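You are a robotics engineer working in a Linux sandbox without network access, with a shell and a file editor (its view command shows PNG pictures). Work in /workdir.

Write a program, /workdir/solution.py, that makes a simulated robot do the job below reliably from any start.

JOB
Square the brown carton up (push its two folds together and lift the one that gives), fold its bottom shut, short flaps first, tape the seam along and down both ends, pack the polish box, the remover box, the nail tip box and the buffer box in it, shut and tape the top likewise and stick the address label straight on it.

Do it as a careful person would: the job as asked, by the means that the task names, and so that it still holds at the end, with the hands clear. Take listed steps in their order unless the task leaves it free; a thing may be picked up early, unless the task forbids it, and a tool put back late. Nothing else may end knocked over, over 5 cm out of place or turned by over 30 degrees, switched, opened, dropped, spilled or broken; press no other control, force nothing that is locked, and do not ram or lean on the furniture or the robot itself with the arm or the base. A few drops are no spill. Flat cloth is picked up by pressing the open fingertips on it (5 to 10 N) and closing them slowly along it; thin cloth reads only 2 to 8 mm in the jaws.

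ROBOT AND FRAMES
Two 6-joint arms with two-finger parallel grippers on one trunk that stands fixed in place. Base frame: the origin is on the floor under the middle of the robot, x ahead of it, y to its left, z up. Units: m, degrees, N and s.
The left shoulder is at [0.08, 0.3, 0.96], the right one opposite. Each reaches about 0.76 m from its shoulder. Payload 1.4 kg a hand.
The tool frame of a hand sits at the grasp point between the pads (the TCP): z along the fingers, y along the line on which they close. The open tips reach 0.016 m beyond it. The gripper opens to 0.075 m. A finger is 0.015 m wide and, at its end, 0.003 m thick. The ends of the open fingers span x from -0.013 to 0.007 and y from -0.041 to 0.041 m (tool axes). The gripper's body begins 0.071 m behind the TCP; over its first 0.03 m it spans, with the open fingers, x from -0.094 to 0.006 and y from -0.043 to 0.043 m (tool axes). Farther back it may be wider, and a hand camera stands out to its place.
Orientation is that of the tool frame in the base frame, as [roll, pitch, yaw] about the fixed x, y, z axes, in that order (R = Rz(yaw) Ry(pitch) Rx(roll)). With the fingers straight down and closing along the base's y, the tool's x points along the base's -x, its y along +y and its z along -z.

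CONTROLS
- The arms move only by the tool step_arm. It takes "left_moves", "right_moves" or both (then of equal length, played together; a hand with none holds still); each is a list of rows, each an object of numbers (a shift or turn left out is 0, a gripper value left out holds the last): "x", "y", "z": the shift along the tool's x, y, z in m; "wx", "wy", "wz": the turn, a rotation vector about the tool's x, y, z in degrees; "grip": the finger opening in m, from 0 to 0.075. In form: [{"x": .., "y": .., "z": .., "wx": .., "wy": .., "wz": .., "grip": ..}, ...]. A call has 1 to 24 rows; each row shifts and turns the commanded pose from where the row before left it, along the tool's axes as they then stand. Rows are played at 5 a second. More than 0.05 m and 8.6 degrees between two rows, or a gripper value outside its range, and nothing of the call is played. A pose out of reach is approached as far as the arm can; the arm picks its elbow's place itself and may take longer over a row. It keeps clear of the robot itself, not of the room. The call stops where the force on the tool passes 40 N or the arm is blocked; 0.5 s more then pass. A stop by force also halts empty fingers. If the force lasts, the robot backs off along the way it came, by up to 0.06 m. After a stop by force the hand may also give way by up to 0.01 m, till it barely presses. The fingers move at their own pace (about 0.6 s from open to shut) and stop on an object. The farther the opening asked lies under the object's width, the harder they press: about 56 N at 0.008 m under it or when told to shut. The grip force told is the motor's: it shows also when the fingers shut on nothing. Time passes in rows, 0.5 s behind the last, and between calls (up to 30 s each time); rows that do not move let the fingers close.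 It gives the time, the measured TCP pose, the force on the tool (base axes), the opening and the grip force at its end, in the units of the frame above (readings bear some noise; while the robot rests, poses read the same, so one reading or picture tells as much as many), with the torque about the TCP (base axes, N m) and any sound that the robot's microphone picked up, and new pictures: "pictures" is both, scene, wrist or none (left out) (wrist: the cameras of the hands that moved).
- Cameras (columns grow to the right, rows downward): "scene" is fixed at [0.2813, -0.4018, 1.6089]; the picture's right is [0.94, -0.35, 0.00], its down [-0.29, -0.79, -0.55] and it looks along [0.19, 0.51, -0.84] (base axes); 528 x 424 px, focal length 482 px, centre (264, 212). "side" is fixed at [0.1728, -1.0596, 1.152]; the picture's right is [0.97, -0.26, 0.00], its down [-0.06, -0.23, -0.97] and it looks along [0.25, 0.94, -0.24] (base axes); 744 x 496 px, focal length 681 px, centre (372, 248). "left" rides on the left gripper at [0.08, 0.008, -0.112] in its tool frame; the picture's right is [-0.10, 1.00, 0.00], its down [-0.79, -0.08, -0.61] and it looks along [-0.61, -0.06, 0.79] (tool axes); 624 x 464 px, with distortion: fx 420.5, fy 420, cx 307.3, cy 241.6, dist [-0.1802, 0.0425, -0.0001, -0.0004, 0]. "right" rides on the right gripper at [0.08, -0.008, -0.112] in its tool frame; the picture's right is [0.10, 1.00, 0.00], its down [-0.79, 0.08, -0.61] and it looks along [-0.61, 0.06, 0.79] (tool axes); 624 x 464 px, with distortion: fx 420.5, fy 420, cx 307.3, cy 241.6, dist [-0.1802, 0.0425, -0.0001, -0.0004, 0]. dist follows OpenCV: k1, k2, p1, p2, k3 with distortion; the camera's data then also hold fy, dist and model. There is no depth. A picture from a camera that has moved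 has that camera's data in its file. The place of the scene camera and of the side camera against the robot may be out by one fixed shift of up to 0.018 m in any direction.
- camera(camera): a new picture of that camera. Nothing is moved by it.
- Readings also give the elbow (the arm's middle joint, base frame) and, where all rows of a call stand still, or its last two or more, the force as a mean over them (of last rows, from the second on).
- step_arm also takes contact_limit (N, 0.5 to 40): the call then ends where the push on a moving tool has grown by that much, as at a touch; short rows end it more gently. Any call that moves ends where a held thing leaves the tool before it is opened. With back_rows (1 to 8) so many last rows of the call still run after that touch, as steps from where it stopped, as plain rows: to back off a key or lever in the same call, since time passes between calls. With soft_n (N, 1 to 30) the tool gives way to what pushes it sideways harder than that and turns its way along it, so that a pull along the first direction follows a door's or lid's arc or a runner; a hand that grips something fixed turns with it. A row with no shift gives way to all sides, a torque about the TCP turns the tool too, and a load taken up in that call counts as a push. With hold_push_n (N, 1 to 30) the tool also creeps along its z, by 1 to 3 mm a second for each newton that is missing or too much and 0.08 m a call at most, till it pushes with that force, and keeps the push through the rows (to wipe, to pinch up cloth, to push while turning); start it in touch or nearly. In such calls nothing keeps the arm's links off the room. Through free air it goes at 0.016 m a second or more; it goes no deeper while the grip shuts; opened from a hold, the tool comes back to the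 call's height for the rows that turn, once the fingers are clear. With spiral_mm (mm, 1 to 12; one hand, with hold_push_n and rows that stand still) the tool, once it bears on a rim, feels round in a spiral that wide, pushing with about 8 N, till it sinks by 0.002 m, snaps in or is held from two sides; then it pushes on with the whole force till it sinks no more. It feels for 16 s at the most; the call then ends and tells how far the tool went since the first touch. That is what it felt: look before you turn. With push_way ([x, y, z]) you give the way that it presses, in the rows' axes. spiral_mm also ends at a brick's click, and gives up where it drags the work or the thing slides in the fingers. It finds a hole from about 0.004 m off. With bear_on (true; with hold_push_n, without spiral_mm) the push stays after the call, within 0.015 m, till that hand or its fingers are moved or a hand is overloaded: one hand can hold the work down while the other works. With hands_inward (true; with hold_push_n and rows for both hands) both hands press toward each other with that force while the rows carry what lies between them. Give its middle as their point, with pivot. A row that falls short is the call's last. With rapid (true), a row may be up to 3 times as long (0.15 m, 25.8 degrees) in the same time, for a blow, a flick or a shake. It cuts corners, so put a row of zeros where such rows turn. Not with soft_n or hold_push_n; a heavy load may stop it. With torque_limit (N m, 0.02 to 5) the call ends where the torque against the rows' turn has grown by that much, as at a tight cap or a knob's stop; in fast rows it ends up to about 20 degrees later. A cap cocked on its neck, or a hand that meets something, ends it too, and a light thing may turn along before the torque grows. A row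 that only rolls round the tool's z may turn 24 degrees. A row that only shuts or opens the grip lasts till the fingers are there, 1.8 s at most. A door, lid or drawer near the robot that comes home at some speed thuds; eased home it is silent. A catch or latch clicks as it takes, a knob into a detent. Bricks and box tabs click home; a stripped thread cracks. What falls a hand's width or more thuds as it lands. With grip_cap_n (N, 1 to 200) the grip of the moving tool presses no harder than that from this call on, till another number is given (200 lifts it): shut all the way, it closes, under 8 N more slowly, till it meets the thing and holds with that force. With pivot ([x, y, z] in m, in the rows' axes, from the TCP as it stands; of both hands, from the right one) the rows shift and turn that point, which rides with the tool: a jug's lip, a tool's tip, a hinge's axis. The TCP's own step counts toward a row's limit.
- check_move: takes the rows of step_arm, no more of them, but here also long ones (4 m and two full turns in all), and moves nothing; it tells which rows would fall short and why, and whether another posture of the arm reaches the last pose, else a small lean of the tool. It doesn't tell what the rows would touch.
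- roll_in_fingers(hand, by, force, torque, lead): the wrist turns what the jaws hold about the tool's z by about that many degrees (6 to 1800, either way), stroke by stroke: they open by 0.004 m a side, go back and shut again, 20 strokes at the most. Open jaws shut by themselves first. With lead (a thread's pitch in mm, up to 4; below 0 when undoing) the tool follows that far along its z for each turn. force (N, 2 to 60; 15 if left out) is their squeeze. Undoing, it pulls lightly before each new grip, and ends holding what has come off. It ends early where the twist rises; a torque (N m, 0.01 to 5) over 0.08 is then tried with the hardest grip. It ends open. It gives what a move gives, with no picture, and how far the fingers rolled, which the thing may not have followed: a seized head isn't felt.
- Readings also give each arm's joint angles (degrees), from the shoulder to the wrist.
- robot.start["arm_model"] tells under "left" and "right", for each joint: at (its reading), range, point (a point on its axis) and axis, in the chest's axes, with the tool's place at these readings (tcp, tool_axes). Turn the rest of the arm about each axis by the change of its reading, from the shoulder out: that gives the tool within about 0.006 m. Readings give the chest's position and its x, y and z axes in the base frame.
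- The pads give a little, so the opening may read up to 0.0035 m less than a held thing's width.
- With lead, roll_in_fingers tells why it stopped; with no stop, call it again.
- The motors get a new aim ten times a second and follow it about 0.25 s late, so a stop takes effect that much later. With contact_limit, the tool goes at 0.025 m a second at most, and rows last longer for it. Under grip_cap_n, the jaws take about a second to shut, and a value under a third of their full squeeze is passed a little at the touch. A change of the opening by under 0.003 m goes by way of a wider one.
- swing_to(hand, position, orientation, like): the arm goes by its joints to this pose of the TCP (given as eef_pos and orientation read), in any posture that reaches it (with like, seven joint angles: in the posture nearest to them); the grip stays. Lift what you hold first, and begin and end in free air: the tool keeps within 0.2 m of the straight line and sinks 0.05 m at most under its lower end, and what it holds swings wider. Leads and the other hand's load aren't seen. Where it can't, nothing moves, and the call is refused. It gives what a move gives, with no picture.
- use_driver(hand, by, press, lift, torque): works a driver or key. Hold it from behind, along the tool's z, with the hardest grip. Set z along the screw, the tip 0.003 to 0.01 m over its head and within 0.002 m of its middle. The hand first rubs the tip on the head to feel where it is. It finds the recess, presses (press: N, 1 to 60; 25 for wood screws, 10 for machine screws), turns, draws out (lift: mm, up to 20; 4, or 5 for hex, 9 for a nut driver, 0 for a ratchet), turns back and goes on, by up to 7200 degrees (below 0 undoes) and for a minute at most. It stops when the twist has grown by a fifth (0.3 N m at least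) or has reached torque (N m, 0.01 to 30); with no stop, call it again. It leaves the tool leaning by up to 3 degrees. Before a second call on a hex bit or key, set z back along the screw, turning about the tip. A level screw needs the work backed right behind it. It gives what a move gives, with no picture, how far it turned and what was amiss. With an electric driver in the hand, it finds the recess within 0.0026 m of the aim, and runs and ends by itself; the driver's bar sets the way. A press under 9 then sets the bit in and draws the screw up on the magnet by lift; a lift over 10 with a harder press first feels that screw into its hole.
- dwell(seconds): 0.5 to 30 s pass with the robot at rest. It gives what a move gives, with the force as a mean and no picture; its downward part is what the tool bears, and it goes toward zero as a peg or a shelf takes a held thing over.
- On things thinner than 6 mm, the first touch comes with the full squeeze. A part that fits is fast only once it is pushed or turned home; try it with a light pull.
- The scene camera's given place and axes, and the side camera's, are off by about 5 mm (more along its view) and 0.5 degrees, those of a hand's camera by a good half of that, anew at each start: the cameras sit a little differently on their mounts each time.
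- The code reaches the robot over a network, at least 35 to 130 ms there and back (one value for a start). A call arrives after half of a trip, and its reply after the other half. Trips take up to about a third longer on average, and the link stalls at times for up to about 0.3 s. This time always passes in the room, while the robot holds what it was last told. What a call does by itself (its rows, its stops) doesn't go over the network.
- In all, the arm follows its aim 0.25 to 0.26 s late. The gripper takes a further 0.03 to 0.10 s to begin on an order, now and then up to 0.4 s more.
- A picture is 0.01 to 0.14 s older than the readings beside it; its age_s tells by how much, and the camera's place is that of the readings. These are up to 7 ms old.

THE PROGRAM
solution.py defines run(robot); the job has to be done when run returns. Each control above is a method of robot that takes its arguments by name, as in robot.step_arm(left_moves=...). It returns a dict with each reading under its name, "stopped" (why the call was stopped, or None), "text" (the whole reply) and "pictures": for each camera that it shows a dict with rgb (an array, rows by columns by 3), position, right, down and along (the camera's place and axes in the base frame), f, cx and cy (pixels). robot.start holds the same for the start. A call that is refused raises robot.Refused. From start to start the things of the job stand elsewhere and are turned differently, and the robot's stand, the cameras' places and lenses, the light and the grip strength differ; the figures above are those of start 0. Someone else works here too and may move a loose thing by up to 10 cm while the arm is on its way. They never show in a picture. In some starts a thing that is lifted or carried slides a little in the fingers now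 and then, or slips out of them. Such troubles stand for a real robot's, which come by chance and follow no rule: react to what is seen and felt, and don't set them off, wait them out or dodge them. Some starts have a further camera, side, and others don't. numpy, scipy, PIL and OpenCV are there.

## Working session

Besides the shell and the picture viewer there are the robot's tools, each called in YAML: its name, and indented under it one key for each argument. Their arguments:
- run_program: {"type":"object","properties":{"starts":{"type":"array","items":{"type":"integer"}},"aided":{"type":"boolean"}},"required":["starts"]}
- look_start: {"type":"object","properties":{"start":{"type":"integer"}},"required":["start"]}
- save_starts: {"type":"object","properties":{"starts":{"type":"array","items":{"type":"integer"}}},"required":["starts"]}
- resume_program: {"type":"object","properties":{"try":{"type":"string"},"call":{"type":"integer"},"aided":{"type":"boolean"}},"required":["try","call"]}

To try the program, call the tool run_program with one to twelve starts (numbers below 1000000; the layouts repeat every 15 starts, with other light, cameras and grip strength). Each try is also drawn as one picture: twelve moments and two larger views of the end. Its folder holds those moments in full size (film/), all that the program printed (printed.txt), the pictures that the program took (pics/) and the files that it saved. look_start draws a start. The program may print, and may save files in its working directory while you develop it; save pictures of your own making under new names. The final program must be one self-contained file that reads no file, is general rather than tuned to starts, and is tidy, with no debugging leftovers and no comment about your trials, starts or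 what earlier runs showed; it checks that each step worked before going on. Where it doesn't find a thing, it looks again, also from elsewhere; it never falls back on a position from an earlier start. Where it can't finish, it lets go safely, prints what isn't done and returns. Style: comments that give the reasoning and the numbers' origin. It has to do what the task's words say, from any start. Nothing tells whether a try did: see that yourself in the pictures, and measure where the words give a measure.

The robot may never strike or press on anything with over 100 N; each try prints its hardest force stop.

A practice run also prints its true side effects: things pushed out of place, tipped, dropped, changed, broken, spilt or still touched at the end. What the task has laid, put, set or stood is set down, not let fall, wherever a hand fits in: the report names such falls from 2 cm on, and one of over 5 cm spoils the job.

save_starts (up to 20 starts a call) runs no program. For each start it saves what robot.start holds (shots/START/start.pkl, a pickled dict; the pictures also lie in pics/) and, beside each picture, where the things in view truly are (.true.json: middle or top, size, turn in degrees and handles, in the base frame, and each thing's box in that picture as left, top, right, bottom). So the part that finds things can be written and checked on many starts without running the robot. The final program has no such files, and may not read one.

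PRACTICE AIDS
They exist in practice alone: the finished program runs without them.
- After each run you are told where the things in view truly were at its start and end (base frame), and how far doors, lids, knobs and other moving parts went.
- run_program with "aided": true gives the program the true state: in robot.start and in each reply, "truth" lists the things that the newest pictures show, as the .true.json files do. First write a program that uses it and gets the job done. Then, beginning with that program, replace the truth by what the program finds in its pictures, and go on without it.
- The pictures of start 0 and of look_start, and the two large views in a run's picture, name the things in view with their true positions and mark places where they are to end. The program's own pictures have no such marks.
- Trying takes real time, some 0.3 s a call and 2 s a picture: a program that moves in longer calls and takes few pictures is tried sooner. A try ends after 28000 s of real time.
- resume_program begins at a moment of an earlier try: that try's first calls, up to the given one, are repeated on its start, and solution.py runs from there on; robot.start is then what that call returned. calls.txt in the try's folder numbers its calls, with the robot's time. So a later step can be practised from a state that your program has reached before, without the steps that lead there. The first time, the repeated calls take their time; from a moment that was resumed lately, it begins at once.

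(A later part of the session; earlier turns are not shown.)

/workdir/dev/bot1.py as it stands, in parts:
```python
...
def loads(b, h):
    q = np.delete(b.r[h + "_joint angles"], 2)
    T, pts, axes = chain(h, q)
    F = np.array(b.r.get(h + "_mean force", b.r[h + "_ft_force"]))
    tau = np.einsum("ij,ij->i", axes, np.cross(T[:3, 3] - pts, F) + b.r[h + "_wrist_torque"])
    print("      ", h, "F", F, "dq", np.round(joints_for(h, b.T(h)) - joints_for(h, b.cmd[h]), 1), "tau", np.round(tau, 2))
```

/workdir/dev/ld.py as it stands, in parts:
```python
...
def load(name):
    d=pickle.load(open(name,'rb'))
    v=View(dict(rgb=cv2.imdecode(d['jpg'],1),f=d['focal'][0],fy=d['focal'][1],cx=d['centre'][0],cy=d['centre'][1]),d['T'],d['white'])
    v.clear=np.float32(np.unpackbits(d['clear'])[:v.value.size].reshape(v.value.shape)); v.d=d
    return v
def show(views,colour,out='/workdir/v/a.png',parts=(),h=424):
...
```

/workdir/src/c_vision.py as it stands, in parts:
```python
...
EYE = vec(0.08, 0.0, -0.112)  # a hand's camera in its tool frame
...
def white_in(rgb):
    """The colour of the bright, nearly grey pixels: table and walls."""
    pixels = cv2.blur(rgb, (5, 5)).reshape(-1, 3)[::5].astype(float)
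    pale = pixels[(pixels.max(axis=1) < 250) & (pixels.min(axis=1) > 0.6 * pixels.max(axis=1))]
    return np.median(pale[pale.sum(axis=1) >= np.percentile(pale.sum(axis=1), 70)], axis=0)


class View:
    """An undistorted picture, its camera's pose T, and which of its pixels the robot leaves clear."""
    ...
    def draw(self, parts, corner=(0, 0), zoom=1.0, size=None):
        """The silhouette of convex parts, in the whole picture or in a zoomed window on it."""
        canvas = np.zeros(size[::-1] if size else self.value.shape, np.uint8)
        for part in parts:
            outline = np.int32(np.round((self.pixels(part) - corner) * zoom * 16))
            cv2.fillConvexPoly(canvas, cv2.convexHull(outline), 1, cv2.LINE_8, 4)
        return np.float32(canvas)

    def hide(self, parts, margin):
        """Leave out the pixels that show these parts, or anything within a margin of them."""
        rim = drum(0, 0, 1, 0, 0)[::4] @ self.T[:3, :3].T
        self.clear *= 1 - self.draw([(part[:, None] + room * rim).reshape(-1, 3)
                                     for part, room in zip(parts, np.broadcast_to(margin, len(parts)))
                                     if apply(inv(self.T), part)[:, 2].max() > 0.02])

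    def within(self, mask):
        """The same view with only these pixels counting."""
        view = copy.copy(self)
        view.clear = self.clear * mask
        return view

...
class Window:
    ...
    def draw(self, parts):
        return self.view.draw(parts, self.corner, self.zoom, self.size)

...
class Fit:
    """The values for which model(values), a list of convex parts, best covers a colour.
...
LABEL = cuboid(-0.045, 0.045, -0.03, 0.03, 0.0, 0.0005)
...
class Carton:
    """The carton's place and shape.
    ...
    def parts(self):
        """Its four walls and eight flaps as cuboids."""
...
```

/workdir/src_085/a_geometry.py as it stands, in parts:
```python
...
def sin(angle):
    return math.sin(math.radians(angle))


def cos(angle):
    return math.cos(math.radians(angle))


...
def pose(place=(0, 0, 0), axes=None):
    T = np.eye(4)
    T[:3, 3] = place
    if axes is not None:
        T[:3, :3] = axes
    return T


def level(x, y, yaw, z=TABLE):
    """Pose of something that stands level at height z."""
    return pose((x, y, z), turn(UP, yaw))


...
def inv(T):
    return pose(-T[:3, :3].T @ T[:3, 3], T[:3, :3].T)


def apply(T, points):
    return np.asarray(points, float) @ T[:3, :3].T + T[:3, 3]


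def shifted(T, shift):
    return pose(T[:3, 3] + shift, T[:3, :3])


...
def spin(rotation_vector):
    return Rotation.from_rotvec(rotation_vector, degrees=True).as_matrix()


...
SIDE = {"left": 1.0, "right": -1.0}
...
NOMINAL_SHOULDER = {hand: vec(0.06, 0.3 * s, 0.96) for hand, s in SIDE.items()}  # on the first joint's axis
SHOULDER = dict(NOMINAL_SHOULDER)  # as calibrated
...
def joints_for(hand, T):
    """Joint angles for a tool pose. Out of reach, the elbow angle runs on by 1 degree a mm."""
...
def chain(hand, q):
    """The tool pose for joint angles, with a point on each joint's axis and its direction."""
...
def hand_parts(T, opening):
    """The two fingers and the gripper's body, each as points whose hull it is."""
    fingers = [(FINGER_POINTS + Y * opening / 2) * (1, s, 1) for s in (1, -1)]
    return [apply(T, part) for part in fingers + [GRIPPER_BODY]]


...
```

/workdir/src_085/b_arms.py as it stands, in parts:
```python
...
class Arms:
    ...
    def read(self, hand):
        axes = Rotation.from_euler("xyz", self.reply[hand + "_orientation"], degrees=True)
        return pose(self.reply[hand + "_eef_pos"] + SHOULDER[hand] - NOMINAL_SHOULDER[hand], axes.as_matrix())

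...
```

```bash
cd /workdir; ls runs/085_start69 runs/085_start69/film; ls runs/085_start69/pics | tail -30; python3 -c "
from PIL import Image
print(Image.open('runs/085_start60/film.png').size)"; tail -5 runs/085_start69/calls.txt | cut -c1-300; cat src/i_label.py
```

```text
runs/085_start69:
calls.txt
film
film.png
pics
printed.txt
solution.py

runs/085_start69/film:
00_0s.png
01_88s.png
02_164s.png
03_354s.png
04_518s.png
05_640s.png
06_755s.png
07_879s.png
08_950s.png
09_1078s.png
10_1194s.png
11_1320s.png
642_right.json
642_right.png
645_right.json
645_right.png
648_right.json
648_right.png
650_right.json
650_right.png
651_scene.json
651_scene.png
654_right.json
654_right.png
657_right.json
657_right.png
675_right.json
675_right.png
681_right.json
681_right.png
686_left.json
686_left.png
688_left.json
688_left.png
690_left.json
690_left.png
692_left.json
692_left.png
694_left.json
694_left.png
696_left.json
696_left.png
(1280, 1000)
650 1314.1 s step_arm
651 1314.2 s camera
652 1315.8 s step_arm
653 1318.0 s step_arm
654 1320.3 s step_arm

    # ----- labelling

    def plan_taking(self):
        """The hand, heading, roll and dip with which the label is best taken."""
        blocks, feeder = self.blocks("feeder"), Blocks(self.things["feeder"])

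        def cost(how):
            hand, heading, _, dip = how  # best held level, by its end, and by the hand on its side of the bench
            return (self.strain(drawing_off(self.places["label"], *how), blocks, feeder, 0.03)
                    + (dip / 30) ** 2 + (heading / 80) ** 2 + 0.7 * (hand == "right"))

        # The fingers' sloping edges must not point into the feeder.
        return min(((hand, heading, roll, dip) for hand in SIDE for roll in (90, -90)
                    for heading in np.linspace(roll / 2, -roll, 19) for dip in range(0, 31, 5)), key=cost)

    def plan_labelling(self, hand, heading, roll, dip):
        """For a label that is taken so: the carton's best spot, and the label's yaw on it."""
        blocks, (x, y, yaw), plans = self.blocks(), self.carton.values[:3], []
        taking = np.vstack([balls for stance in drawing_off(self.places["label"], hand, heading, roll, dip)
                            for balls in self.shape(hand, posture(hand, stance[hand]), 0.03)])
        for turned in (-90, 0, 90, 180):
            def cost(x, y, yaw, *ways):
                carton = self.carton.at(level(x, y, yaw))
                (place, stance), solid = offering(carton, hand, heading, roll, turned), Blocks(carton.parts())
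                stances = [stance | dabbing(OTHER[hand], place, *pin_point(heading), *ways[:2]),
                           {hand: stance[hand] @ pose(-0.04 * UP)}, on_ends(carton.spot, (30, 30, *ways[2:]))]
                return self.crowding(carton) + self.strain(stances, blocks, solid, 0.02) + lack(solid.gap(taking), 0.025)

            easiest = wrap(-60 * SIDE[hand] - turned - heading)  # the hand then points across the bench
            if abs(easiest - yaw) < 95:
                best = search(cost, (x, x - 0.08, x + 0.12), (y, y - 0.2, y + 0.08),
                              (np.clip(yaw, easiest - 25, easiest + 25), easiest - 45, easiest + 45),
                              (70, -10, 140), (50, 35, 100), (70, 25, 100), (70, 25, 100))
                crosswise = 4 * abs(cos(turned))  # the leaflet shows it lengthwise
                plans += [(cost(*best) + crosswise + 0.3, *best[:3], turned), (cost(x, y, yaw, *best[3:]) + crosswise, x, y, yaw, turned)]
        _, *spot, turned = min(plans)
        return level(*spot), turned

    def slide_to(self, spot):
        """Slide and turn the shut carton between the fingers."""
        def plan():
            first, last = (self.choose(lambda *how: [on_ends(each, how), on_ends(each, how, out=0.02)],
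                                       (30, 20, 60), (30, 20, 60), (70, 25, 100), (70, 25, 100))
                           for each in (self.carton.spot, spot))
            return on_ends(self.carton.spot, first, out=0.02, up=0.05), first, last

        first, last = self.approach(plan, both(0.0))
        start, self.carton = self.carton.spot, self.carton.at(spot)
        self.arms.move(on_ends(start, first, out=0.012), on_ends(start, first),
                       *[on_ends(blend(start, spot, share), first + share * (last - first), 6) for share in np.linspace(0, 1, 8)],
                       on_ends(spot, last), on_ends(spot, last, out=0.02), speed=0.04)
        self.see_carton()

    def see_label(self):
        """The label on its feeder, from two sides and from ever farther off."""
        label = self.places["label"]
        for aside, away in ((25, 0.28), (10, 0.34), (40, 0.4)):
            views = [self.look_at(label[:3, 3], {"left": bearing("left", label[:3, 3]) + s * aside}, 100, away, 26)[0]
                     for s in (-1, 1)]
            if self.find_label(label, views):
                return self.park("left")
        raise Trouble("the label was not found")

    def take_label(self):
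        """Pinch the end that sticks out of the feeder, from its front or its side, and draw the label off.

        The carton is first set to suit that hold. Gives the arguments of offering.
        """
        arms = self.arms
        for _ in range(4):
            self.park(*SIDE)
            self.see_label()
            hand, heading, roll, _ = how = self.plan_taking()
            spot, turned = self.plan_labelling(*how)
            for _ in range(3):
                if not self.stands_at(spot):
                    self.slide_to(spot)
            before, at, drawn = drawing_off(self.places["label"], *how)
            self.park(OTHER[hand])
            self.travel(before, {hand: 0.03})
            found, match = self.refine(self.eyes.views("scene"), "white", [LABEL], self.places["label"])
            if match < 0.4 or distance(found, self.places["label"]) < 0.02:
                break
        arms.move(at, speed=0.04, rest=1)
        arms.shut(hand)
        arms.move(drawn, speed=0.03)
        arms.load[hand] = apply(inv(label_hold(heading, 0, roll)), LABEL), 0.0, TIP
        self.taken_from |= at
        return hand, heading, roll, turned

    def label_off(self, hand, place, above=0.0):
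        """The label's pose in the frame of its place, as a hand sees it together with the carton; None if it isn't there.

        Held above the carton, it droops by an unknown angle.
        """
        view, = self.look_at(place[:3, 3], {hand: bearing(hand, place[:3, 3])}, 105, 0.3, 26)
        on_rim, droop = inv(self.carton.rim) @ place, 12 * bool(above)

        def label(x):
            return [apply(level(*x[:3], place[2, 3] + above) @ pose(axes=spin((*x[3:], 0))), LABEL)]

        on_card = view.within(view.draw(self.carton.parts()))  # the table beside it is white too
        fit = Fit([on_card], "white", label, [*place[:2, 3], yaw_of(place), 0, 0], (0.02, 0.02, 15, droop, droop))
        view.hide(label(fit.values), 0.004)
        self.see_carton([view], shift=0.01)
        return inv(self.carton.rim @ on_rim) @ level(*fit.values[:3], place[2, 3]) if fit.match > 0.4 else None

    def line_up(self, hand, *how):
        """Hold the label just over its place and correct the hand until the label is seen to lie straight.

        Gives the stance that lays its far edge down, or None if the fingers are empty.
        """
        error = pose()

        def offered(off):
            place, stance = offering(self.carton, hand, *how, off)
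            return {hand: place @ inv(error) @ inv(place) @ stance[hand]}

        self.travel(offered(0.04))
        for _ in range(5):
            self.arms.move(offered(0.014), speed=0.04, rest=2)
            place = offering(self.carton, hand, *how)[0]
            off = self.label_off(OTHER[hand], place, 0.019)
            if off is None:
                return None
            if distance(place, offering(self.carton, hand, *how)[0]) < 0.005:  # else it is the carton that has moved
                error = error @ off
                if abs(yaw_of(off)) < 1 and distance(off, pose()) < 0.005:
                    break
        return offered(0.0)

    def press_label(self, down, hand, heading, *how):
        """One hand pins the label down while the other draws out from under it, then presses it on.

        Gives what label_off then sees.
        """
        arms, other = self.arms, OTHER[hand]
        place, point = offering(self.carton, hand, heading, *how)[0], pin_point(heading)
        way = self.choose(lambda *way: [down | dabbing(other, place, *point, *way)], (70, -10, 140), (50, 35, 100), opening=0.02)

        def dab(x, y, force=0.0, off=0.0):
            return dabbing(other, place, x, y, *way, force, off)

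        self.travel(dab(*point, off=0.035), {other: 0.02})  # a little apart, so that the label can't swivel
        arms.move(down, speed=0.02, rest=2)
        arms.move(dab(*point, off=0.002), dab(*point, 2, -0.002), speed=0.03, rest=1)
        arms.move(grip={hand: 0.006}, rest=3)
        arms.move(dab(*point, 5, -0.006), rest=1)  # the height is unsure by some millimetres, and the lid gives
        arms.move({hand: down[hand] @ pose(-0.04 * UP)}, speed=0.02)
        arms.shut(hand)  # on the label, should that have stuck to the finger
        self.park(hand)
        for x, y in ((0, 0), (-0.032, -0.008), (-0.032, 0.008), (0.032, 0.008), (0.032, -0.008)):
            arms.move({other: shifted(arms.at(other), 0.012 * UP)}, dab(x, y, off=0.012), dab(x, y), dab(x, y, 10, -0.004),
                      speed=0.04, rest=2)
        arms.move({other: shifted(arms.at(other), 0.04 * UP)})
        return self.label_off(other, place)

    def lay_label(self, hand, *how):
        """Lay the held label on, again if it stays on the finger. Gives how it lies; None if the fingers are empty."""
        for _ in range(3):
            down = self.line_up(hand, *how)
            off = self.press_label(down, hand, *how) if down else None
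            if off is not None or not down:
                del self.arms.load[hand]
                return off
        raise Trouble("the label sticks to the finger")

    def stick_label(self):
        for _ in range(3):
            off = self.lay_label(*self.take_label())
            if off is not None:
                break
        if off is None or abs(yaw_of(off)) > 5:
            raise Trouble("the label is not seen straight on the carton")
```

View /workdir/runs/085_start69/film.png

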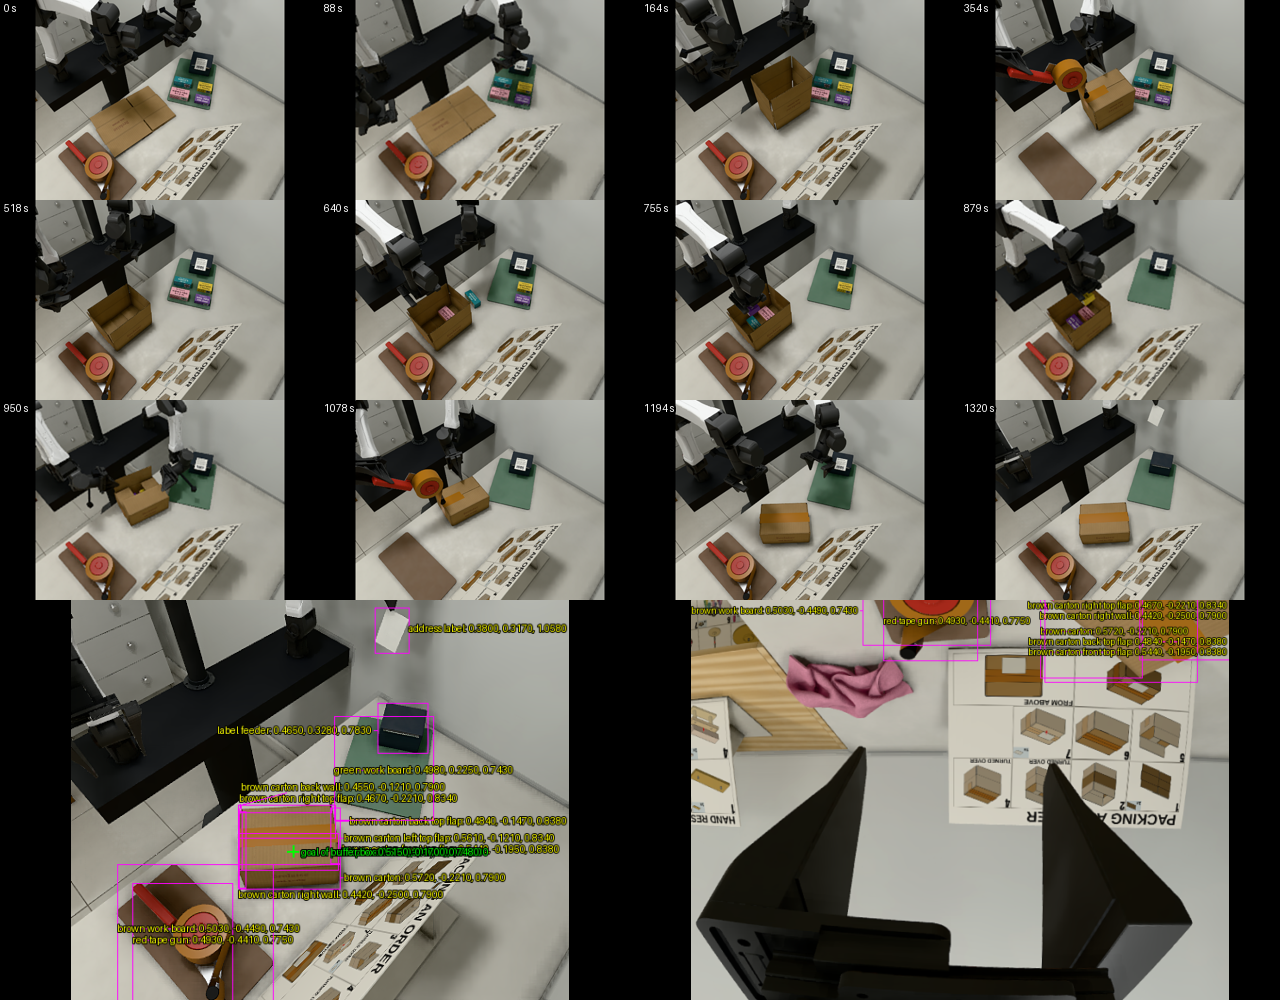

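```bash
cd /workdir; ls runs/085_start69/pics | grep png | tail -22 | tr '\n' ' '; cat > dev/m.py <<'E'
import sys,glob
from PIL import Image, ImageDraw
"""m.py RUN_startN cols width n1 n2 ... -> v/a.png"""
run,cols,w=sys.argv[1],int(sys.argv[2]),int(sys.argv[3]); h=w*464//624
fs=[glob.glob('runs/%s/pics/%03d_*.png'%(run,int(n)))[0] if n.isdigit() else n for n in sys.argv[4:]]
im=Image.new('RGB',(cols*w,-(-len(fs)//cols)*h))
for i,f in enumerate(fs):
    a=Image.open(f).convert('RGB').resize((w,h),Image.LANCZOS); ImageDraw.Draw(a).text((3,3),f.split('/')[1][4:]+' '+f.split('/')[-1],fill=(255,255,0)); im.paste(a,(i%cols*w,i//cols*h))
im.save('v/a.png')
E
python3 dev/m.py 085_start69 3 500 642 645 648 650 654 657 675 681 686
```

```text
622_scene.png 623_left.png 624_right.png 629_left.png 630_right.png 631_scene.png 635_scene.png 642_right.png 645_right.png 648_right.png 650_right.png 651_scene.png 654_right.png 657_right.png 675_right.png 681_right.png 686_left.png 688_left.png 690_left.png 692_left.png 694_left.png 696_left.png 
```

View /workdir/v/a.png

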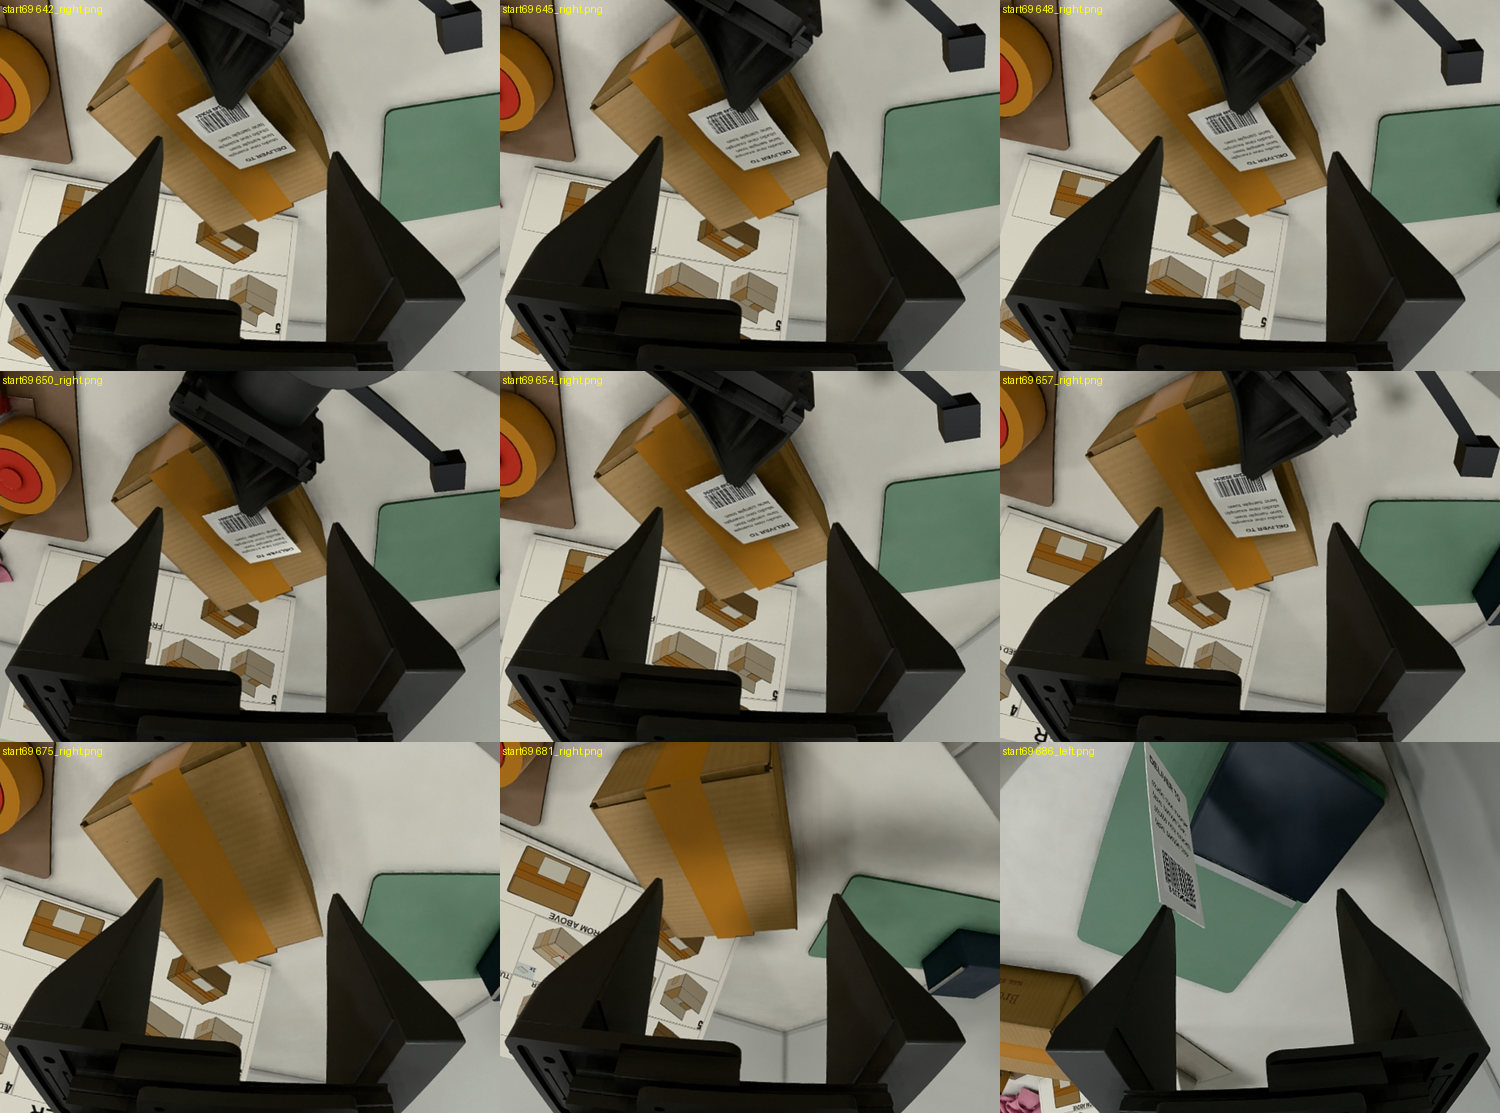

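```bash
cd /workdir; cat runs/085_start69/pics/642_right.json | head -c 900; echo; cat dev/ld.py; sed -n 1,240p src/c_vision.py; ls -d runs/*start{9,24,39,54} 2>/dev/null
```

```text
{"position": [0.3159, -0.2013, 1.0909], "right": [-0.3276, 0.9435, -0.0503], "down": [0.6526, 0.2644, 0.7101], "along": [0.6833, 0.1999, -0.7023], "f": 420.5, "cx": 307.3, "cy": 241.6, "fy": 420.0, "dist": [-0.1802, 0.0425, -0.0001, -0.0004, 0], "model": "radial", "age_s": 0.028}
"""offline: load src and saved views"""
import glob,pickle,sys
exec("".join(open(f).read() for f in sorted(glob.glob('/workdir/src/*.py'))))
np.set_printoptions(precision=3, suppress=True, linewidth=200)
def load(name):
    d=pickle.load(open(name,'rb'))
    v=View(dict(rgb=cv2.imdecode(d['jpg'],1),f=d['focal'][0],fy=d['focal'][1],cx=d['centre'][0],cy=d['centre'][1]),d['T'],d['white'])
    v.clear=np.float32(np.unpackbits(d['clear'])[:v.value.size].reshape(v.value.shape)); v.d=d
    return v
def show(views,colour,out='/workdir/v/a.png',parts=(),h=424):
    ims=[]
    for v in views:
        im=v.rgb[...,::-1].copy(); im[v.clear<.5,0]=120
        if colour: cv2.drawContours(im,cv2.findContours(np.uint8(v.colour(colour)[0]>.5),1,1)[0],-1,(0,255,0),1)
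        for part in parts: cv2.polylines(im,[cv2.convexHull(np.int32(v.pixels(part)*16))],True,(0,0,255),1,cv2.LINE_AA,4)
        ims.append(cv2.resize(im,(im.shape[1]*h//im.shape[0],h),interpolation=cv2.INTER_AREA))
    cv2.imwrite(out,np.hstack(ims))


# ---------------------------------------------------------------------------------------------
# Seeing. Things are told by colour and placed by fitting a model's outline to that colour.
# ---------------------------------------------------------------------------------------------

# Hue, its half range, and the saturations between which a pixel comes to count, once white is white.
COLOURS = {"pink": (-12, 21, 0.1, 0.22), "red": (4, 13, 0.25, 0.55), "yellow": (54, 9, 0.35, 0.55),
           "green": (134, 28, 0.08, 0.2), "teal": (181, 15, 0.16, 0.36), "purple": (270, 26, 0.12, 0.34),
           "card": (36, 10, 0.14, 0.34), "tape": (33, 7, 0.45, 0.6)}
EYE = vec(0.08, 0.0, -0.112)  # a hand's camera in its tool frame


def ramp(value, start, end):
    return np.clip((value - start) / (end - start), 0, 1)


def white_in(rgb):
    """The colour of the bright, nearly grey pixels: table and walls."""
    pixels = cv2.blur(rgb, (5, 5)).reshape(-1, 3)[::5].astype(float)
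    pale = pixels[(pixels.max(axis=1) < 250) & (pixels.min(axis=1) > 0.6 * pixels.max(axis=1))]
    return np.median(pale[pale.sum(axis=1) >= np.percentile(pale.sum(axis=1), 70)], axis=0)


class View:
    """An undistorted picture, its camera's pose T, and which of its pixels the robot leaves clear."""

    def __init__(self, picture, T, white):
        self.T = T
        self.focal = vec(picture["f"], picture.get("fy", picture["f"]))
        self.centre = vec(picture["cx"], picture["cy"])
        lens = np.vstack([np.column_stack([np.diag(self.focal), self.centre]), UP])
        self.rgb = cv2.undistort(np.asarray(picture["rgb"]), lens, vec(*picture.get("dist", [0] * 5)))
        even = cv2.GaussianBlur(np.float32(self.rgb / white), (0, 0), 0.8)
        self.hue, self.saturation, self.value = cv2.split(cv2.cvtColor(even, cv2.COLOR_RGB2HSV))
        self.clear = np.ones_like(self.value)

    def pixels(self, points):
        local = apply(inv(self.T), points)
        return local[..., :2] / np.maximum(local[..., 2:], 0.005) * self.focal + self.centre

    def sample(self, image, points):
        """The image's values at a grid of points; 0 outside the picture."""
        return cv2.remap(image, np.float32(self.pixels(points)), None, cv2.INTER_LINEAR)

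    def draw(self, parts, corner=(0, 0), zoom=1.0, size=None):
        """The silhouette of convex parts, in the whole picture or in a zoomed window on it."""
        canvas = np.zeros(size[::-1] if size else self.value.shape, np.uint8)
        for part in parts:
            outline = np.int32(np.round((self.pixels(part) - corner) * zoom * 16))
            cv2.fillConvexPoly(canvas, cv2.convexHull(outline), 1, cv2.LINE_8, 4)
        return np.float32(canvas)

    def hide(self, parts, margin):
        """Leave out the pixels that show these parts, or anything within a margin of them."""
        rim = drum(0, 0, 1, 0, 0)[::4] @ self.T[:3, :3].T
        self.clear *= 1 - self.draw([(part[:, None] + room * rim).reshape(-1, 3)
                                     for part, room in zip(parts, np.broadcast_to(margin, len(parts)))
                                     if apply(inv(self.T), part)[:, 2].max() > 0.02])

    def within(self, mask):
        """The same view with only these pixels counting."""
        view = copy.copy(self)
        view.clear = self.clear * mask
        return view

    def tint(self, name):
        hue, spread, faint, full = COLOURS[name]
        return (ramp(np.abs(wrap(self.hue - hue)), spread + 2, spread - 2) * ramp(self.saturation, faint, full)
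                * (self.value > (0.16 if name == "teal" else 0.1)))  # the feeder's black is bluish

    def patch(self, has, link=0):
        """The convex hull of the largest cluster of pixels; it also hangs together by the pixels in link."""
        solid, joined = (cv2.morphologyEx(np.uint8(image * self.clear > 0.5), cv2.MORPH_OPEN, np.ones((2, 2)))
                         for image in (has, has + link))
        _, clusters = cv2.connectedComponents(cv2.dilate(joined, np.ones((9, 9))))
        points = cv2.findNonZero(solid * (clusters == np.bincount(clusters.ravel(), solid.ravel()).argmax()))
        return 0 * has if points is None else cv2.fillConvexPoly(0 * has, cv2.convexHull(points), 1)

    def colour(self, name):
        """For each pixel, how much it has a colour, and how much it counts."""
        if name == "white":  # the label, whose print is closed over
            paper = ramp(self.value, 0.45, 0.7) * ramp(self.saturation, 0.24, 0.16)
            return self.filled(paper * self.clear), self.clear
        if name == "green":  # the board with all that stands on it; the dark feeder may cut it in two
            has = self.clear * sum(self.tint(each) for each in (name, *(box[0] for box in BOXES.values())))
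            near = cv2.dilate(np.uint8(has > 0.5), np.ones((1 + int(math.sqrt(has.sum())),) * 2))
            return self.patch(has, near * (self.value < 0.42)), self.clear
        has = self.tint(name)
        if name not in ("card", "tape"):
            return (has if name == "red" else self.filled(has * self.clear, cv2.convexHull)), self.clear
        # Shaded card grows yellower as it grows richer; tape and the gun's board stay redder.
        cardlike = ramp(self.hue - 16 * self.saturation, 23.5, 25.5)
        if name == "tape":
            return has * (1 - cardlike), self.clear
        taped = has * (1 - cardlike) * (self.saturation > 0.55)
        dark = (self.value < 0.33) & (cv2.blur(has * cardlike, (9, 9)) < 0.8)  # may well be in front of it
        return has * cardlike, self.clear * (1 - cv2.dilate(np.uint8(dark), np.ones((3, 3)))) * (1 - taped)

    @staticmethod
    def filled(has, shape=np.asarray):
        """The same patches without the holes that print and glare leave in them."""
        solid = cv2.morphologyEx(np.uint8(has > 0.5), cv2.MORPH_CLOSE, np.ones((5, 5)))
        for outline in cv2.findContours(solid, cv2.RETR_EXTERNAL, cv2.CHAIN_APPROX_SIMPLE)[0]:
            cv2.fillPoly(solid, [shape(outline)], 1)
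        return np.maximum(has, cv2.erode(solid, np.ones((3, 3))))


def locate(views, colour, size, near, reach, yaws):
    """The level rectangle of a size that best shows a colour within reach of a point, or None."""
    colours = [view.colour(colour) for view in views]
    cell = max(min(size) / 12, reach / 70)
    steps = np.arange(-reach - max(size), reach + max(size), cell)
    grid = np.stack([*np.meshgrid(steps, steps), np.zeros((len(steps),) * 2)], axis=2)
    best, most = None, 0.25  # what is seen to match must outweigh what doesn't by this share
    for yaw in yaws:
        points = apply(level(near[0], near[1], yaw, near[2]), grid)
        votes = sum(view.sample((2 * has - 1) * counts, points) for view, (has, counts) in zip(views, colours))
        voters = sum(view.sample(counts, points) for view, (_, counts) in zip(views, colours))
        score = cv2.blur(votes / np.maximum(voters, 1), (round(size[0] / cell), round(size[1] / cell)))
        score = cv2.GaussianBlur(score, (0, 0), 1) * (np.linalg.norm(grid, axis=2) < reach)
        if score.max() > most:
            x, y, z = points.reshape(-1, 3)[score.argmax()]
            best, most = level(x, y, yaw, z), score.max()
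    return best


def fingertip_in(views, expected):
    """The direction in which a hand's camera sees the top of its dark, shut fingers, over a changing ground."""
    view = views[-1]
    left, top = np.int32(view.pixels(expected)) - 35
    patch = np.median([each.value[top:top + 70, left:left + 70] for each in views], axis=0)
    dark = cv2.connectedComponents(np.uint8(patch < (np.median(patch[0]) + patch.min()) / 2))[1]
    rows, columns = np.nonzero(dark == dark[-1, patch[-1].argmin()])
    return (vec(left + columns[rows < rows.min() + 3].mean(), top + rows.min() - 0.5) - view.centre) / view.focal


class Window:
    """The part of a view round a model, scaled so that the model is about 220 pixels across."""

    def __init__(self, view, colour, parts):
        pixels = np.clip(view.pixels(np.vstack(parts)), 0, view.value.shape[::-1])
        extent = np.ptp(pixels, axis=0)
        self.view, self.zoom = view, min(220 / max(extent.max(), 1), 3.0)
        self.corner = pixels.min(axis=0) - 50 / self.zoom
        self.size = tuple(int(n) // 12 * 12 for n in extent * self.zoom + 110)
        cut = self.zoom * np.column_stack([np.eye(2), -self.corner])
        self.has, self.counts = (cv2.warpAffine(image, cut, self.size) for image in view.colour(colour))

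    def draw(self, parts):
        return self.view.draw(parts, self.corner, self.zoom, self.size)

    def misfit(self, parts, blur):
        """The blurred difference, weighted so that 30 pixels of outline are one measurement."""
        shrink = blur // 2
        small = cv2.resize(self.counts * (self.draw(parts) - self.has), None,
                           fx=1 / shrink, fy=1 / shrink, interpolation=cv2.INTER_AREA)
        return cv2.GaussianBlur(small, (0, 0), blur / shrink).ravel() * shrink / math.sqrt(4 * blur)


class Fit:
    """The values for which model(values), a list of convex parts, best covers a colour.

    Gauss-Newton on silhouettes from blurred to sharp; spread is how far each value may be from its
    guess. match is 1 where the colour ends just at the outline and 0 where it has nothing to do with it.
    """

    def __init__(self, views, colour, model, guess, spread):
        guess = np.asarray(guess, float)
        free = np.diag(np.asarray(spread, float))[np.asarray(spread) > 0]
        x = np.zeros(len(free))
        for blur in (24, 12, 6, 4, 2):
            if blur > 6:
                windows = [Window(view, colour, model(guess + x @ free)) for view in views]
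            for _ in range(3):
                values = guess + x @ free
                parts = model(values)
                size = np.ptp(np.vstack(parts), axis=0).max()
                slopes = []
                for way in free:  # differences over a step that moves the model by about half the blur
                    moved = 100 * np.abs(np.vstack(model(values + way / 100)) - np.vstack(parts)).max()
                    step = (blur + 2) * size / 500 / moved
                    ahead, behind = model(values + step * way), model(values - step * way)
                    slopes.append(np.concatenate([window.misfit(ahead, blur) - window.misfit(behind, blur)
                                                  for window in windows]) / (2 * step))
                slopes = np.array(slopes)
                information = slopes @ slopes.T + np.eye(len(x))
                misfit = np.concatenate([window.misfit(parts, blur) for window in windows])
                x -= np.linalg.solve(information, slopes @ misfit + x)
        self.values = guess + x @ free
        self.covariance = free.T @ np.linalg.inv(information) @ free
        bands = np.zeros((2, 2))  # coloured and counted pixels just inside and just outside the outline
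        for window in windows:
            shape = window.draw(model(self.values))
            for sums, change in zip(bands, (cv2.erode, cv2.dilate)):
                band = np.abs(change(shape, np.ones((11, 11))) - change(shape, np.ones((25, 25)))) * window.counts
                sums += (band * window.has).sum(), band.sum()
        inside, outside = bands[:, 0] / np.maximum(bands[:, 1], 300)
        self.match = inside - outside


class Eyes:
    """Takes views with the cameras' poses corrected and the arms masked out."""

    def __init__(self, robot, arms):
        self.robot, self.arms = robot, arms
        pictures = robot.start["pictures"]
        self.white = {camera: white_in(np.asarray(picture["rgb"])) for camera, picture in pictures.items()}
        self.fixed = [camera for camera in pictures if camera not in SIDE]
        self.mount = {}  # a hand camera's pose in its tool frame, a fixed one's in the base frame
        for camera, picture in pictures.items():
            axes = np.column_stack([picture["right"], picture["down"], picture["along"]])
            T = pose(picture["position"], Rotation.from_matrix(axes).as_matrix())
            self.mount[camera] = inv(arms.read(camera)) @ T if camera in SIDE else T

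    def view(self, camera):
        arms = self.arms
        T = arms.at(camera) @ self.mount[camera] if camera in SIDE else self.mount[camera]
        view = View(self.robot.camera(camera=camera)["pictures"][camera], T, self.white[camera])
        for hand in SIDE:
            view.hide(hand_parts(arms.at(hand), arms.opening(hand)), 0.003 if hand == camera else 0.01)
            if hand != camera:
                balls = arm_balls(hand, arms.joints(hand))
                view.hide(balls[:, None, :3], balls[:, 3] + 0.015)
        return view

    def views(self, *cameras):
        return [self.view(camera) for camera in cameras]


# ---------------------------------------------------------------------------------------------
# The things of the job, with their measured sizes.
# ---------------------------------------------------------------------------------------------

LENGTH, WIDTH, HEIGHT = 0.21, 0.15, 0.096  # the carton, between its creases
FLAP, CARD = 0.075, 0.0035
END, BROAD = LENGTH / 2 + CARD, WIDTH / 2 + CARD  # from its middle to the outside of its walls
NEAR, LEFT, FAR, RIGHT = range(4)
BOARD = TABLE + 0.006  # top of the two work boards
GREEN_BOARD = cuboid(-0.17, 0.17, -0.115, 0.115, -0.006, 0.006)
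runs/067_start9
runs/072_start9
runs/080_start39
```

```bash
cd /workdir; cat >> dev/ld.py <<'E'
import json,base64,zlib
from PIL import Image
def state(f):
    return pickle.loads(zlib.decompress(base64.b64decode(open(f).read().split('\n')[1])))[0]
def pic(run,n,d):
    """A picture of a clean run as a View, with the calibration of state d"""
    f=glob.glob('/workdir/runs/%s/pics/%03d_*.json'%(run,n))[0]; cam=f[:-5].split('_')[-1]; p=json.load(open(f)); p['rgb']=np.asarray(Image.open(f[:-4]+'png').convert('RGB'))
    T=pose(p['position'],Rotation.from_matrix(np.column_stack([p['right'],p['down'],p['along']])).as_matrix())
    w=white_in(np.asarray(Image.open(sorted(glob.glob('/workdir/runs/%s/pics/*_%s.png'%(run,cam)))[0]).convert('RGB')))
    if cam not in SIDE: return View(p,T,w)
    s=SIDE[cam]; M=pose((.08,.008*s,-.112),Rotation.from_matrix(np.column_stack([(-.1*s,1,0),(-.79,-.08*s,-.61),(-.61,-.06*s,.79)])).as_matrix())
    SHOULDER.update(d['shoulder']); H=shifted(T@inv(M),SHOULDER[cam]-NOMINAL_SHOULDER[cam]); H=chain(cam,joints_for(cam,H)+d['arms']['offset'][cam])[0]
    v=View(p,H@M,w); v.hide(hand_parts(H,.075),.003); v.H=H
    return v
E
cat > /tmp/x.py <<'E'
exec(open('dev/ld.py').read())
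d=state('runs/080_start39/state_survey.txt')
for n in (642,645,648,650,654,657,675,681):
    v=pic('085_start69',n,d); e=apply(v.H,EYE); g=26 if n!=650 else 30; r=v.H[:3,:3]@(-sin(g),0,cos(g)); print(n,e+r*(.84-e[2])/r[2], 'far %.3f'%((.84-e[2])/r[2]))
E
python3 /tmp/x.py; sed -n 264,330p src/c_vision.py
```

```text
642 [ 0.475 -0.159  0.84 ] far 0.301
645 [ 0.477 -0.158  0.84 ] far 0.308
648 [ 0.478 -0.156  0.84 ] far 0.314
650 [ 0.479 -0.17   0.84 ] far 0.338
654 [ 0.478 -0.162  0.84 ] far 0.309
657 [ 0.476 -0.158  0.84 ] far 0.309
675 [ 0.477 -0.158  0.84 ] far 0.299
681 [ 0.474 -0.16   0.84 ] far 0.320

def box_shape(name):
    """A box's corners, from its middle."""
    return cuboid(-0.5, 0.5, -0.5, 0.5, -0.5, 0.5) * BOXES[name][1]


class Carton:
    """The carton's place and shape.

    Its frame is at its middle, with y along its length and z toward its upper flaps. When it lies,
    those point toward the robot. corner is the angle between its walls: 90 when it is square.
    Flaps are listed near, left, far, right; at 0 they are open in line with their walls, at 90 shut.
    """

    def __init__(self, x, y, yaw, corner, *flaps, lying=False):
        self.values = vec(x, y, yaw, corner, *(flaps or [0] * 8))
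        self.lying, self.corner = lying, corner
        self.upper, self.lower = self.values[4:8], self.values[8:]
        self.spot = level(x, y, yaw)
        if lying:
            self.frame = self.spot @ pose((0, 0, CARD + WIDTH / 2 * sin(corner)), turn(Y, -90))
        else:  # on its lower flaps if they are open
            self.frame = self.spot @ pose((0, 0, HEIGHT / 2 + (CARD if min(self.lower) > 60 else FLAP)))
        self.rim = self.frame @ pose((0, 0, HEIGHT / 2))

    def at(self, spot):
        return Carton(*spot[:2, 3], yaw_of(spot), *self.values[3:], lying=self.lying)

    def tipped(self):
        """The carton after a quarter turn away from the robot."""
        flaps = self.values[4:] if self.lying else self.values[4:][[6, 5, 4, 7, 2, 1, 0, 3]]
        return Carton(*self.values[:3], 90, *flaps, lying=not self.lying)

    def with_flaps(self, near, left, far, right):
        return Carton(*self.values[:3], 90, near, left, far, right, *self.lower)

    def wall(self, side):
        """A pose in the middle of a wall's inner face, with x outward; half the wall's length and height."""
        across = WIDTH / 2 * vec(sin(self.corner), -cos(self.corner), 0)
        middle, outward = ((-across, 180), (Y * LENGTH / 2, self.corner),
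                           (across, 0), (-Y * LENGTH / 2, self.corner + 180))[side]
        # The short flaps hinge one thickness lower, to lie under the long ones.
        half, high = (WIDTH / 2, HEIGHT / 2 - CARD) if side % 2 else (LENGTH / 2, HEIGHT / 2)
        return self.frame @ pose(middle, turn(UP, outward)), half, high

    def flap(self, side, angle=None):
        """A pose in the middle of an upper flap's crease, with x outward and z along the flap."""
        wall, _, high = self.wall(side)
        return wall @ pose((0, 0, high), turn(Y, -(self.upper[side] if angle is None else angle)))

    def parts(self):
        """Its four walls and eight flaps as cuboids."""
        parts = []
        for side in range(4):
            wall, half, high = self.wall(side)
            parts.append(apply(wall, cuboid(0, CARD, -half, half, -high, high)))
            for s, angle in ((1, self.upper[side]), (-1, self.lower[side])):
                hinge = wall @ pose((0, 0, s * high), turn(Y, -s * angle))
                parts.append(apply(hinge, cuboid(0, CARD, 0.002 - half, half - 0.002, 0, s * FLAP)))
        return parts

    def points(self):
        """The corners of its parts, and points between them along the creases."""
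        corners = np.array(self.parts())
        return np.vstack([corners + share * (corners[:, np.arange(8) ^ 2] - corners) for share in (0, 0.33)]).reshape(-1, 3)
```

```bash
cd /workdir; tail -66 runs/085_start69/calls.txt | awk '{printf "%s:%s:%s ", $1,$2,substr($4,1,1)}'; echo; cat runs/085_start69/printed.txt; sed -n 100,140p src/e_square.py; cat > /tmp/x.py <<'E'
exec(open('dev/ld.py').read())
d=state('runs/080_start39/state_survey.txt')
vs=[]
for n in (642,645,648,654,657):
    view=pic('085_start69',n,d)
    C=Carton(.515,-.170,-42+0,90,*[90]*8)
    f=Fit([view],'card',lambda v:Carton(*v).parts(),C.values,[.01,.01,3]+[0]*9); C=Carton(*f.values)
    place=level(.476,-.159,-42,.84)
    def label(x): return [apply(level(*x[:3], place[2, 3] + .019) @ pose(axes=spin((*x[3:], 0))), LABEL)]
    on=view.within(view.draw(C.parts()))
    fit=Fit([on],'white',label,[*place[:2,3],48,0,0],(.02,.02,15,12,12)); print(n,f.values[:3],f.match,fit.values,fit.match)
    show([on],'white','v/t%d.png'%n,label(fit.values))
cv2.imwrite('v/a.png',np.hstack([cv2.imread('v/t%d.png'%n)[:300,100:420] for n in (642,645,648,654,657)]))
E
python3 /tmp/x.py
```

```text
589:1199.5:s 590:1202.3:s 591:1202.4:c 592:1204.2:s 593:1205.9:s 594:1208.3:s 595:1213.5:s 596:1215.3:s 597:1217.9:s 598:1218.0:c 599:1219.6:s 600:1221.1:s 601:1221.3:c 602:1222.7:s 603:1224.2:s 604:1224.3:c 605:1226.0:s 606:1226.1:c 607:1226.3:c 608:1227.7:s 609:1229.4:s 610:1229.5:c 611:1231.1:s 612:1232.9:s 613:1233.0:c 614:1235.4:s 615:1237.4:s 616:1239.4:s 617:1241.8:s 618:1243.1:s 619:1244.6:s 620:1247.2:s 621:1248.8:s 622:1254.7:s 623:1258.1:s 624:1261.9:s 625:1265.5:s 626:1270.3:s 627:1274.2:s 628:1275.8:s 629:1278.0:s 630:1280.0:s 631:1280.1:c 632:1285.2:s 633:1286.0:s 634:1286.8:s 635:1287.6:s 636:1290.4:s 637:1290.5:c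 638:1296.0:s 639:1297.7:s 640:1299.5:s 641:1299.6:c 642:1302.8:s 643:1302.9:c 644:1305.8:s 645:1305.9:c 646:1308.0:s 647:1308.1:c 648:1310.8:s 649:1310.9:c 650:1314.1:s 651:1314.2:c 652:1315.8:s 653:1318.0:s 654:1320.3:s 
Stopped, as the label was not found. Not done: stick the label on.

def label_hold(heading, dip, roll):
    """The hand's pose in the label's frame, with one finger above its free end and one below."""
    return tip_pose((-0.029 - 0.007 * abs(sin(heading)), -0.012 * sin(heading), 0), hand_axes(heading, dip, roll))


def drawing_off(label, hand, heading, roll, dip):
    """A hand before the label on its feeder, at it, and with it drawn off."""
    return [{hand: label @ pose(shift) @ label_hold(heading, dip, roll)}
            for shift in (-0.03 * turn(UP, heading) @ X - 0.01 * X, (0, 0, 0), (-0.04, 0, 0.03))]


def offering(carton, hand, heading, roll, yaw, off=0.0):
    """The label's place on the carton, at a yaw to it, and the hand with the label's far edge down on it.

    The place is so near an edge that the thick part of the lower finger stays beside the carton.
    """
    x, y, _ = (BROAD - 0.014, END - 0.019, 0) - np.abs(turn(UP, yaw) @ LABEL[0])
    place = carton.rim @ level(math.copysign(x, -0.85 - cos(yaw + heading)), -y * sin(yaw + heading), yaw, CARD)
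    tilt = turn(turn(UP, heading) @ Y, 7 + 4 * abs(sin(heading)))
    held = pose((0, 0, off - (LABEL @ tilt.T)[:, 2].min()), tilt)
    return place, {hand: place @ held @ label_hold(heading, 0, roll)}


def dabbing(hand, place, x, y, heading, dip, force=0.0, off=0.0):
    """A hand's fingers on a point of the label that lies at a place; the heading counts toward the other arm."""
    T = tip_pose(apply(place, (x, y, off)), hand_axes(-SIDE[hand] * heading, dip), APEX)
    return {hand: pushing(hand, T, -force * UP, APEX)}


def pin_point(heading):
    """Where to pin down a label that the other hand holds with that heading: beyond its middle."""
    return 0.028 * cos(heading) + 0.004, 0.016 * sin(heading)


def on_ends(spot, how, force=0.0, out=0.0, up=0.0):
    """Shut fingers on the middles of the shut carton's end walls; how is both hands' leans, then their dips."""
    return {hand: pushing(hand, spot @ tip_pose((0, s * (END + 0.003 + out), 0.06 + up), leaning(s * lean, dip), APEX),
                          -s * force * spot[:3, 1], APEX) for (hand, s), lean, dip in zip(SIDE.items(), how[:2], how[2:])}


642 [  0.511  -0.164 -43.872] 0.8272823525975064 [ 0.474 -0.16  43.677 11.99  17.694] 0.8290051850902052
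645 [  0.512  -0.162 -43.532] 0.829477269326591 [ 0.477 -0.152 41.668 13.123 16.471] 0.8517055283858097
648 [  0.511  -0.162 -43.901] 0.7963305180710814 [ 0.48  -0.151 44.17  12.328 14.462] 0.8528288659420223
654 [  0.511  -0.163 -43.642] 0.8059964929285355 [ 0.481 -0.156 44.427 12.16  16.401] 0.830631441702152
657 [  0.512  -0.166 -43.871] 0.8020385666129624 [ 0.471 -0.151 41.411 14.513 16.065] 0.8323635810362051
```

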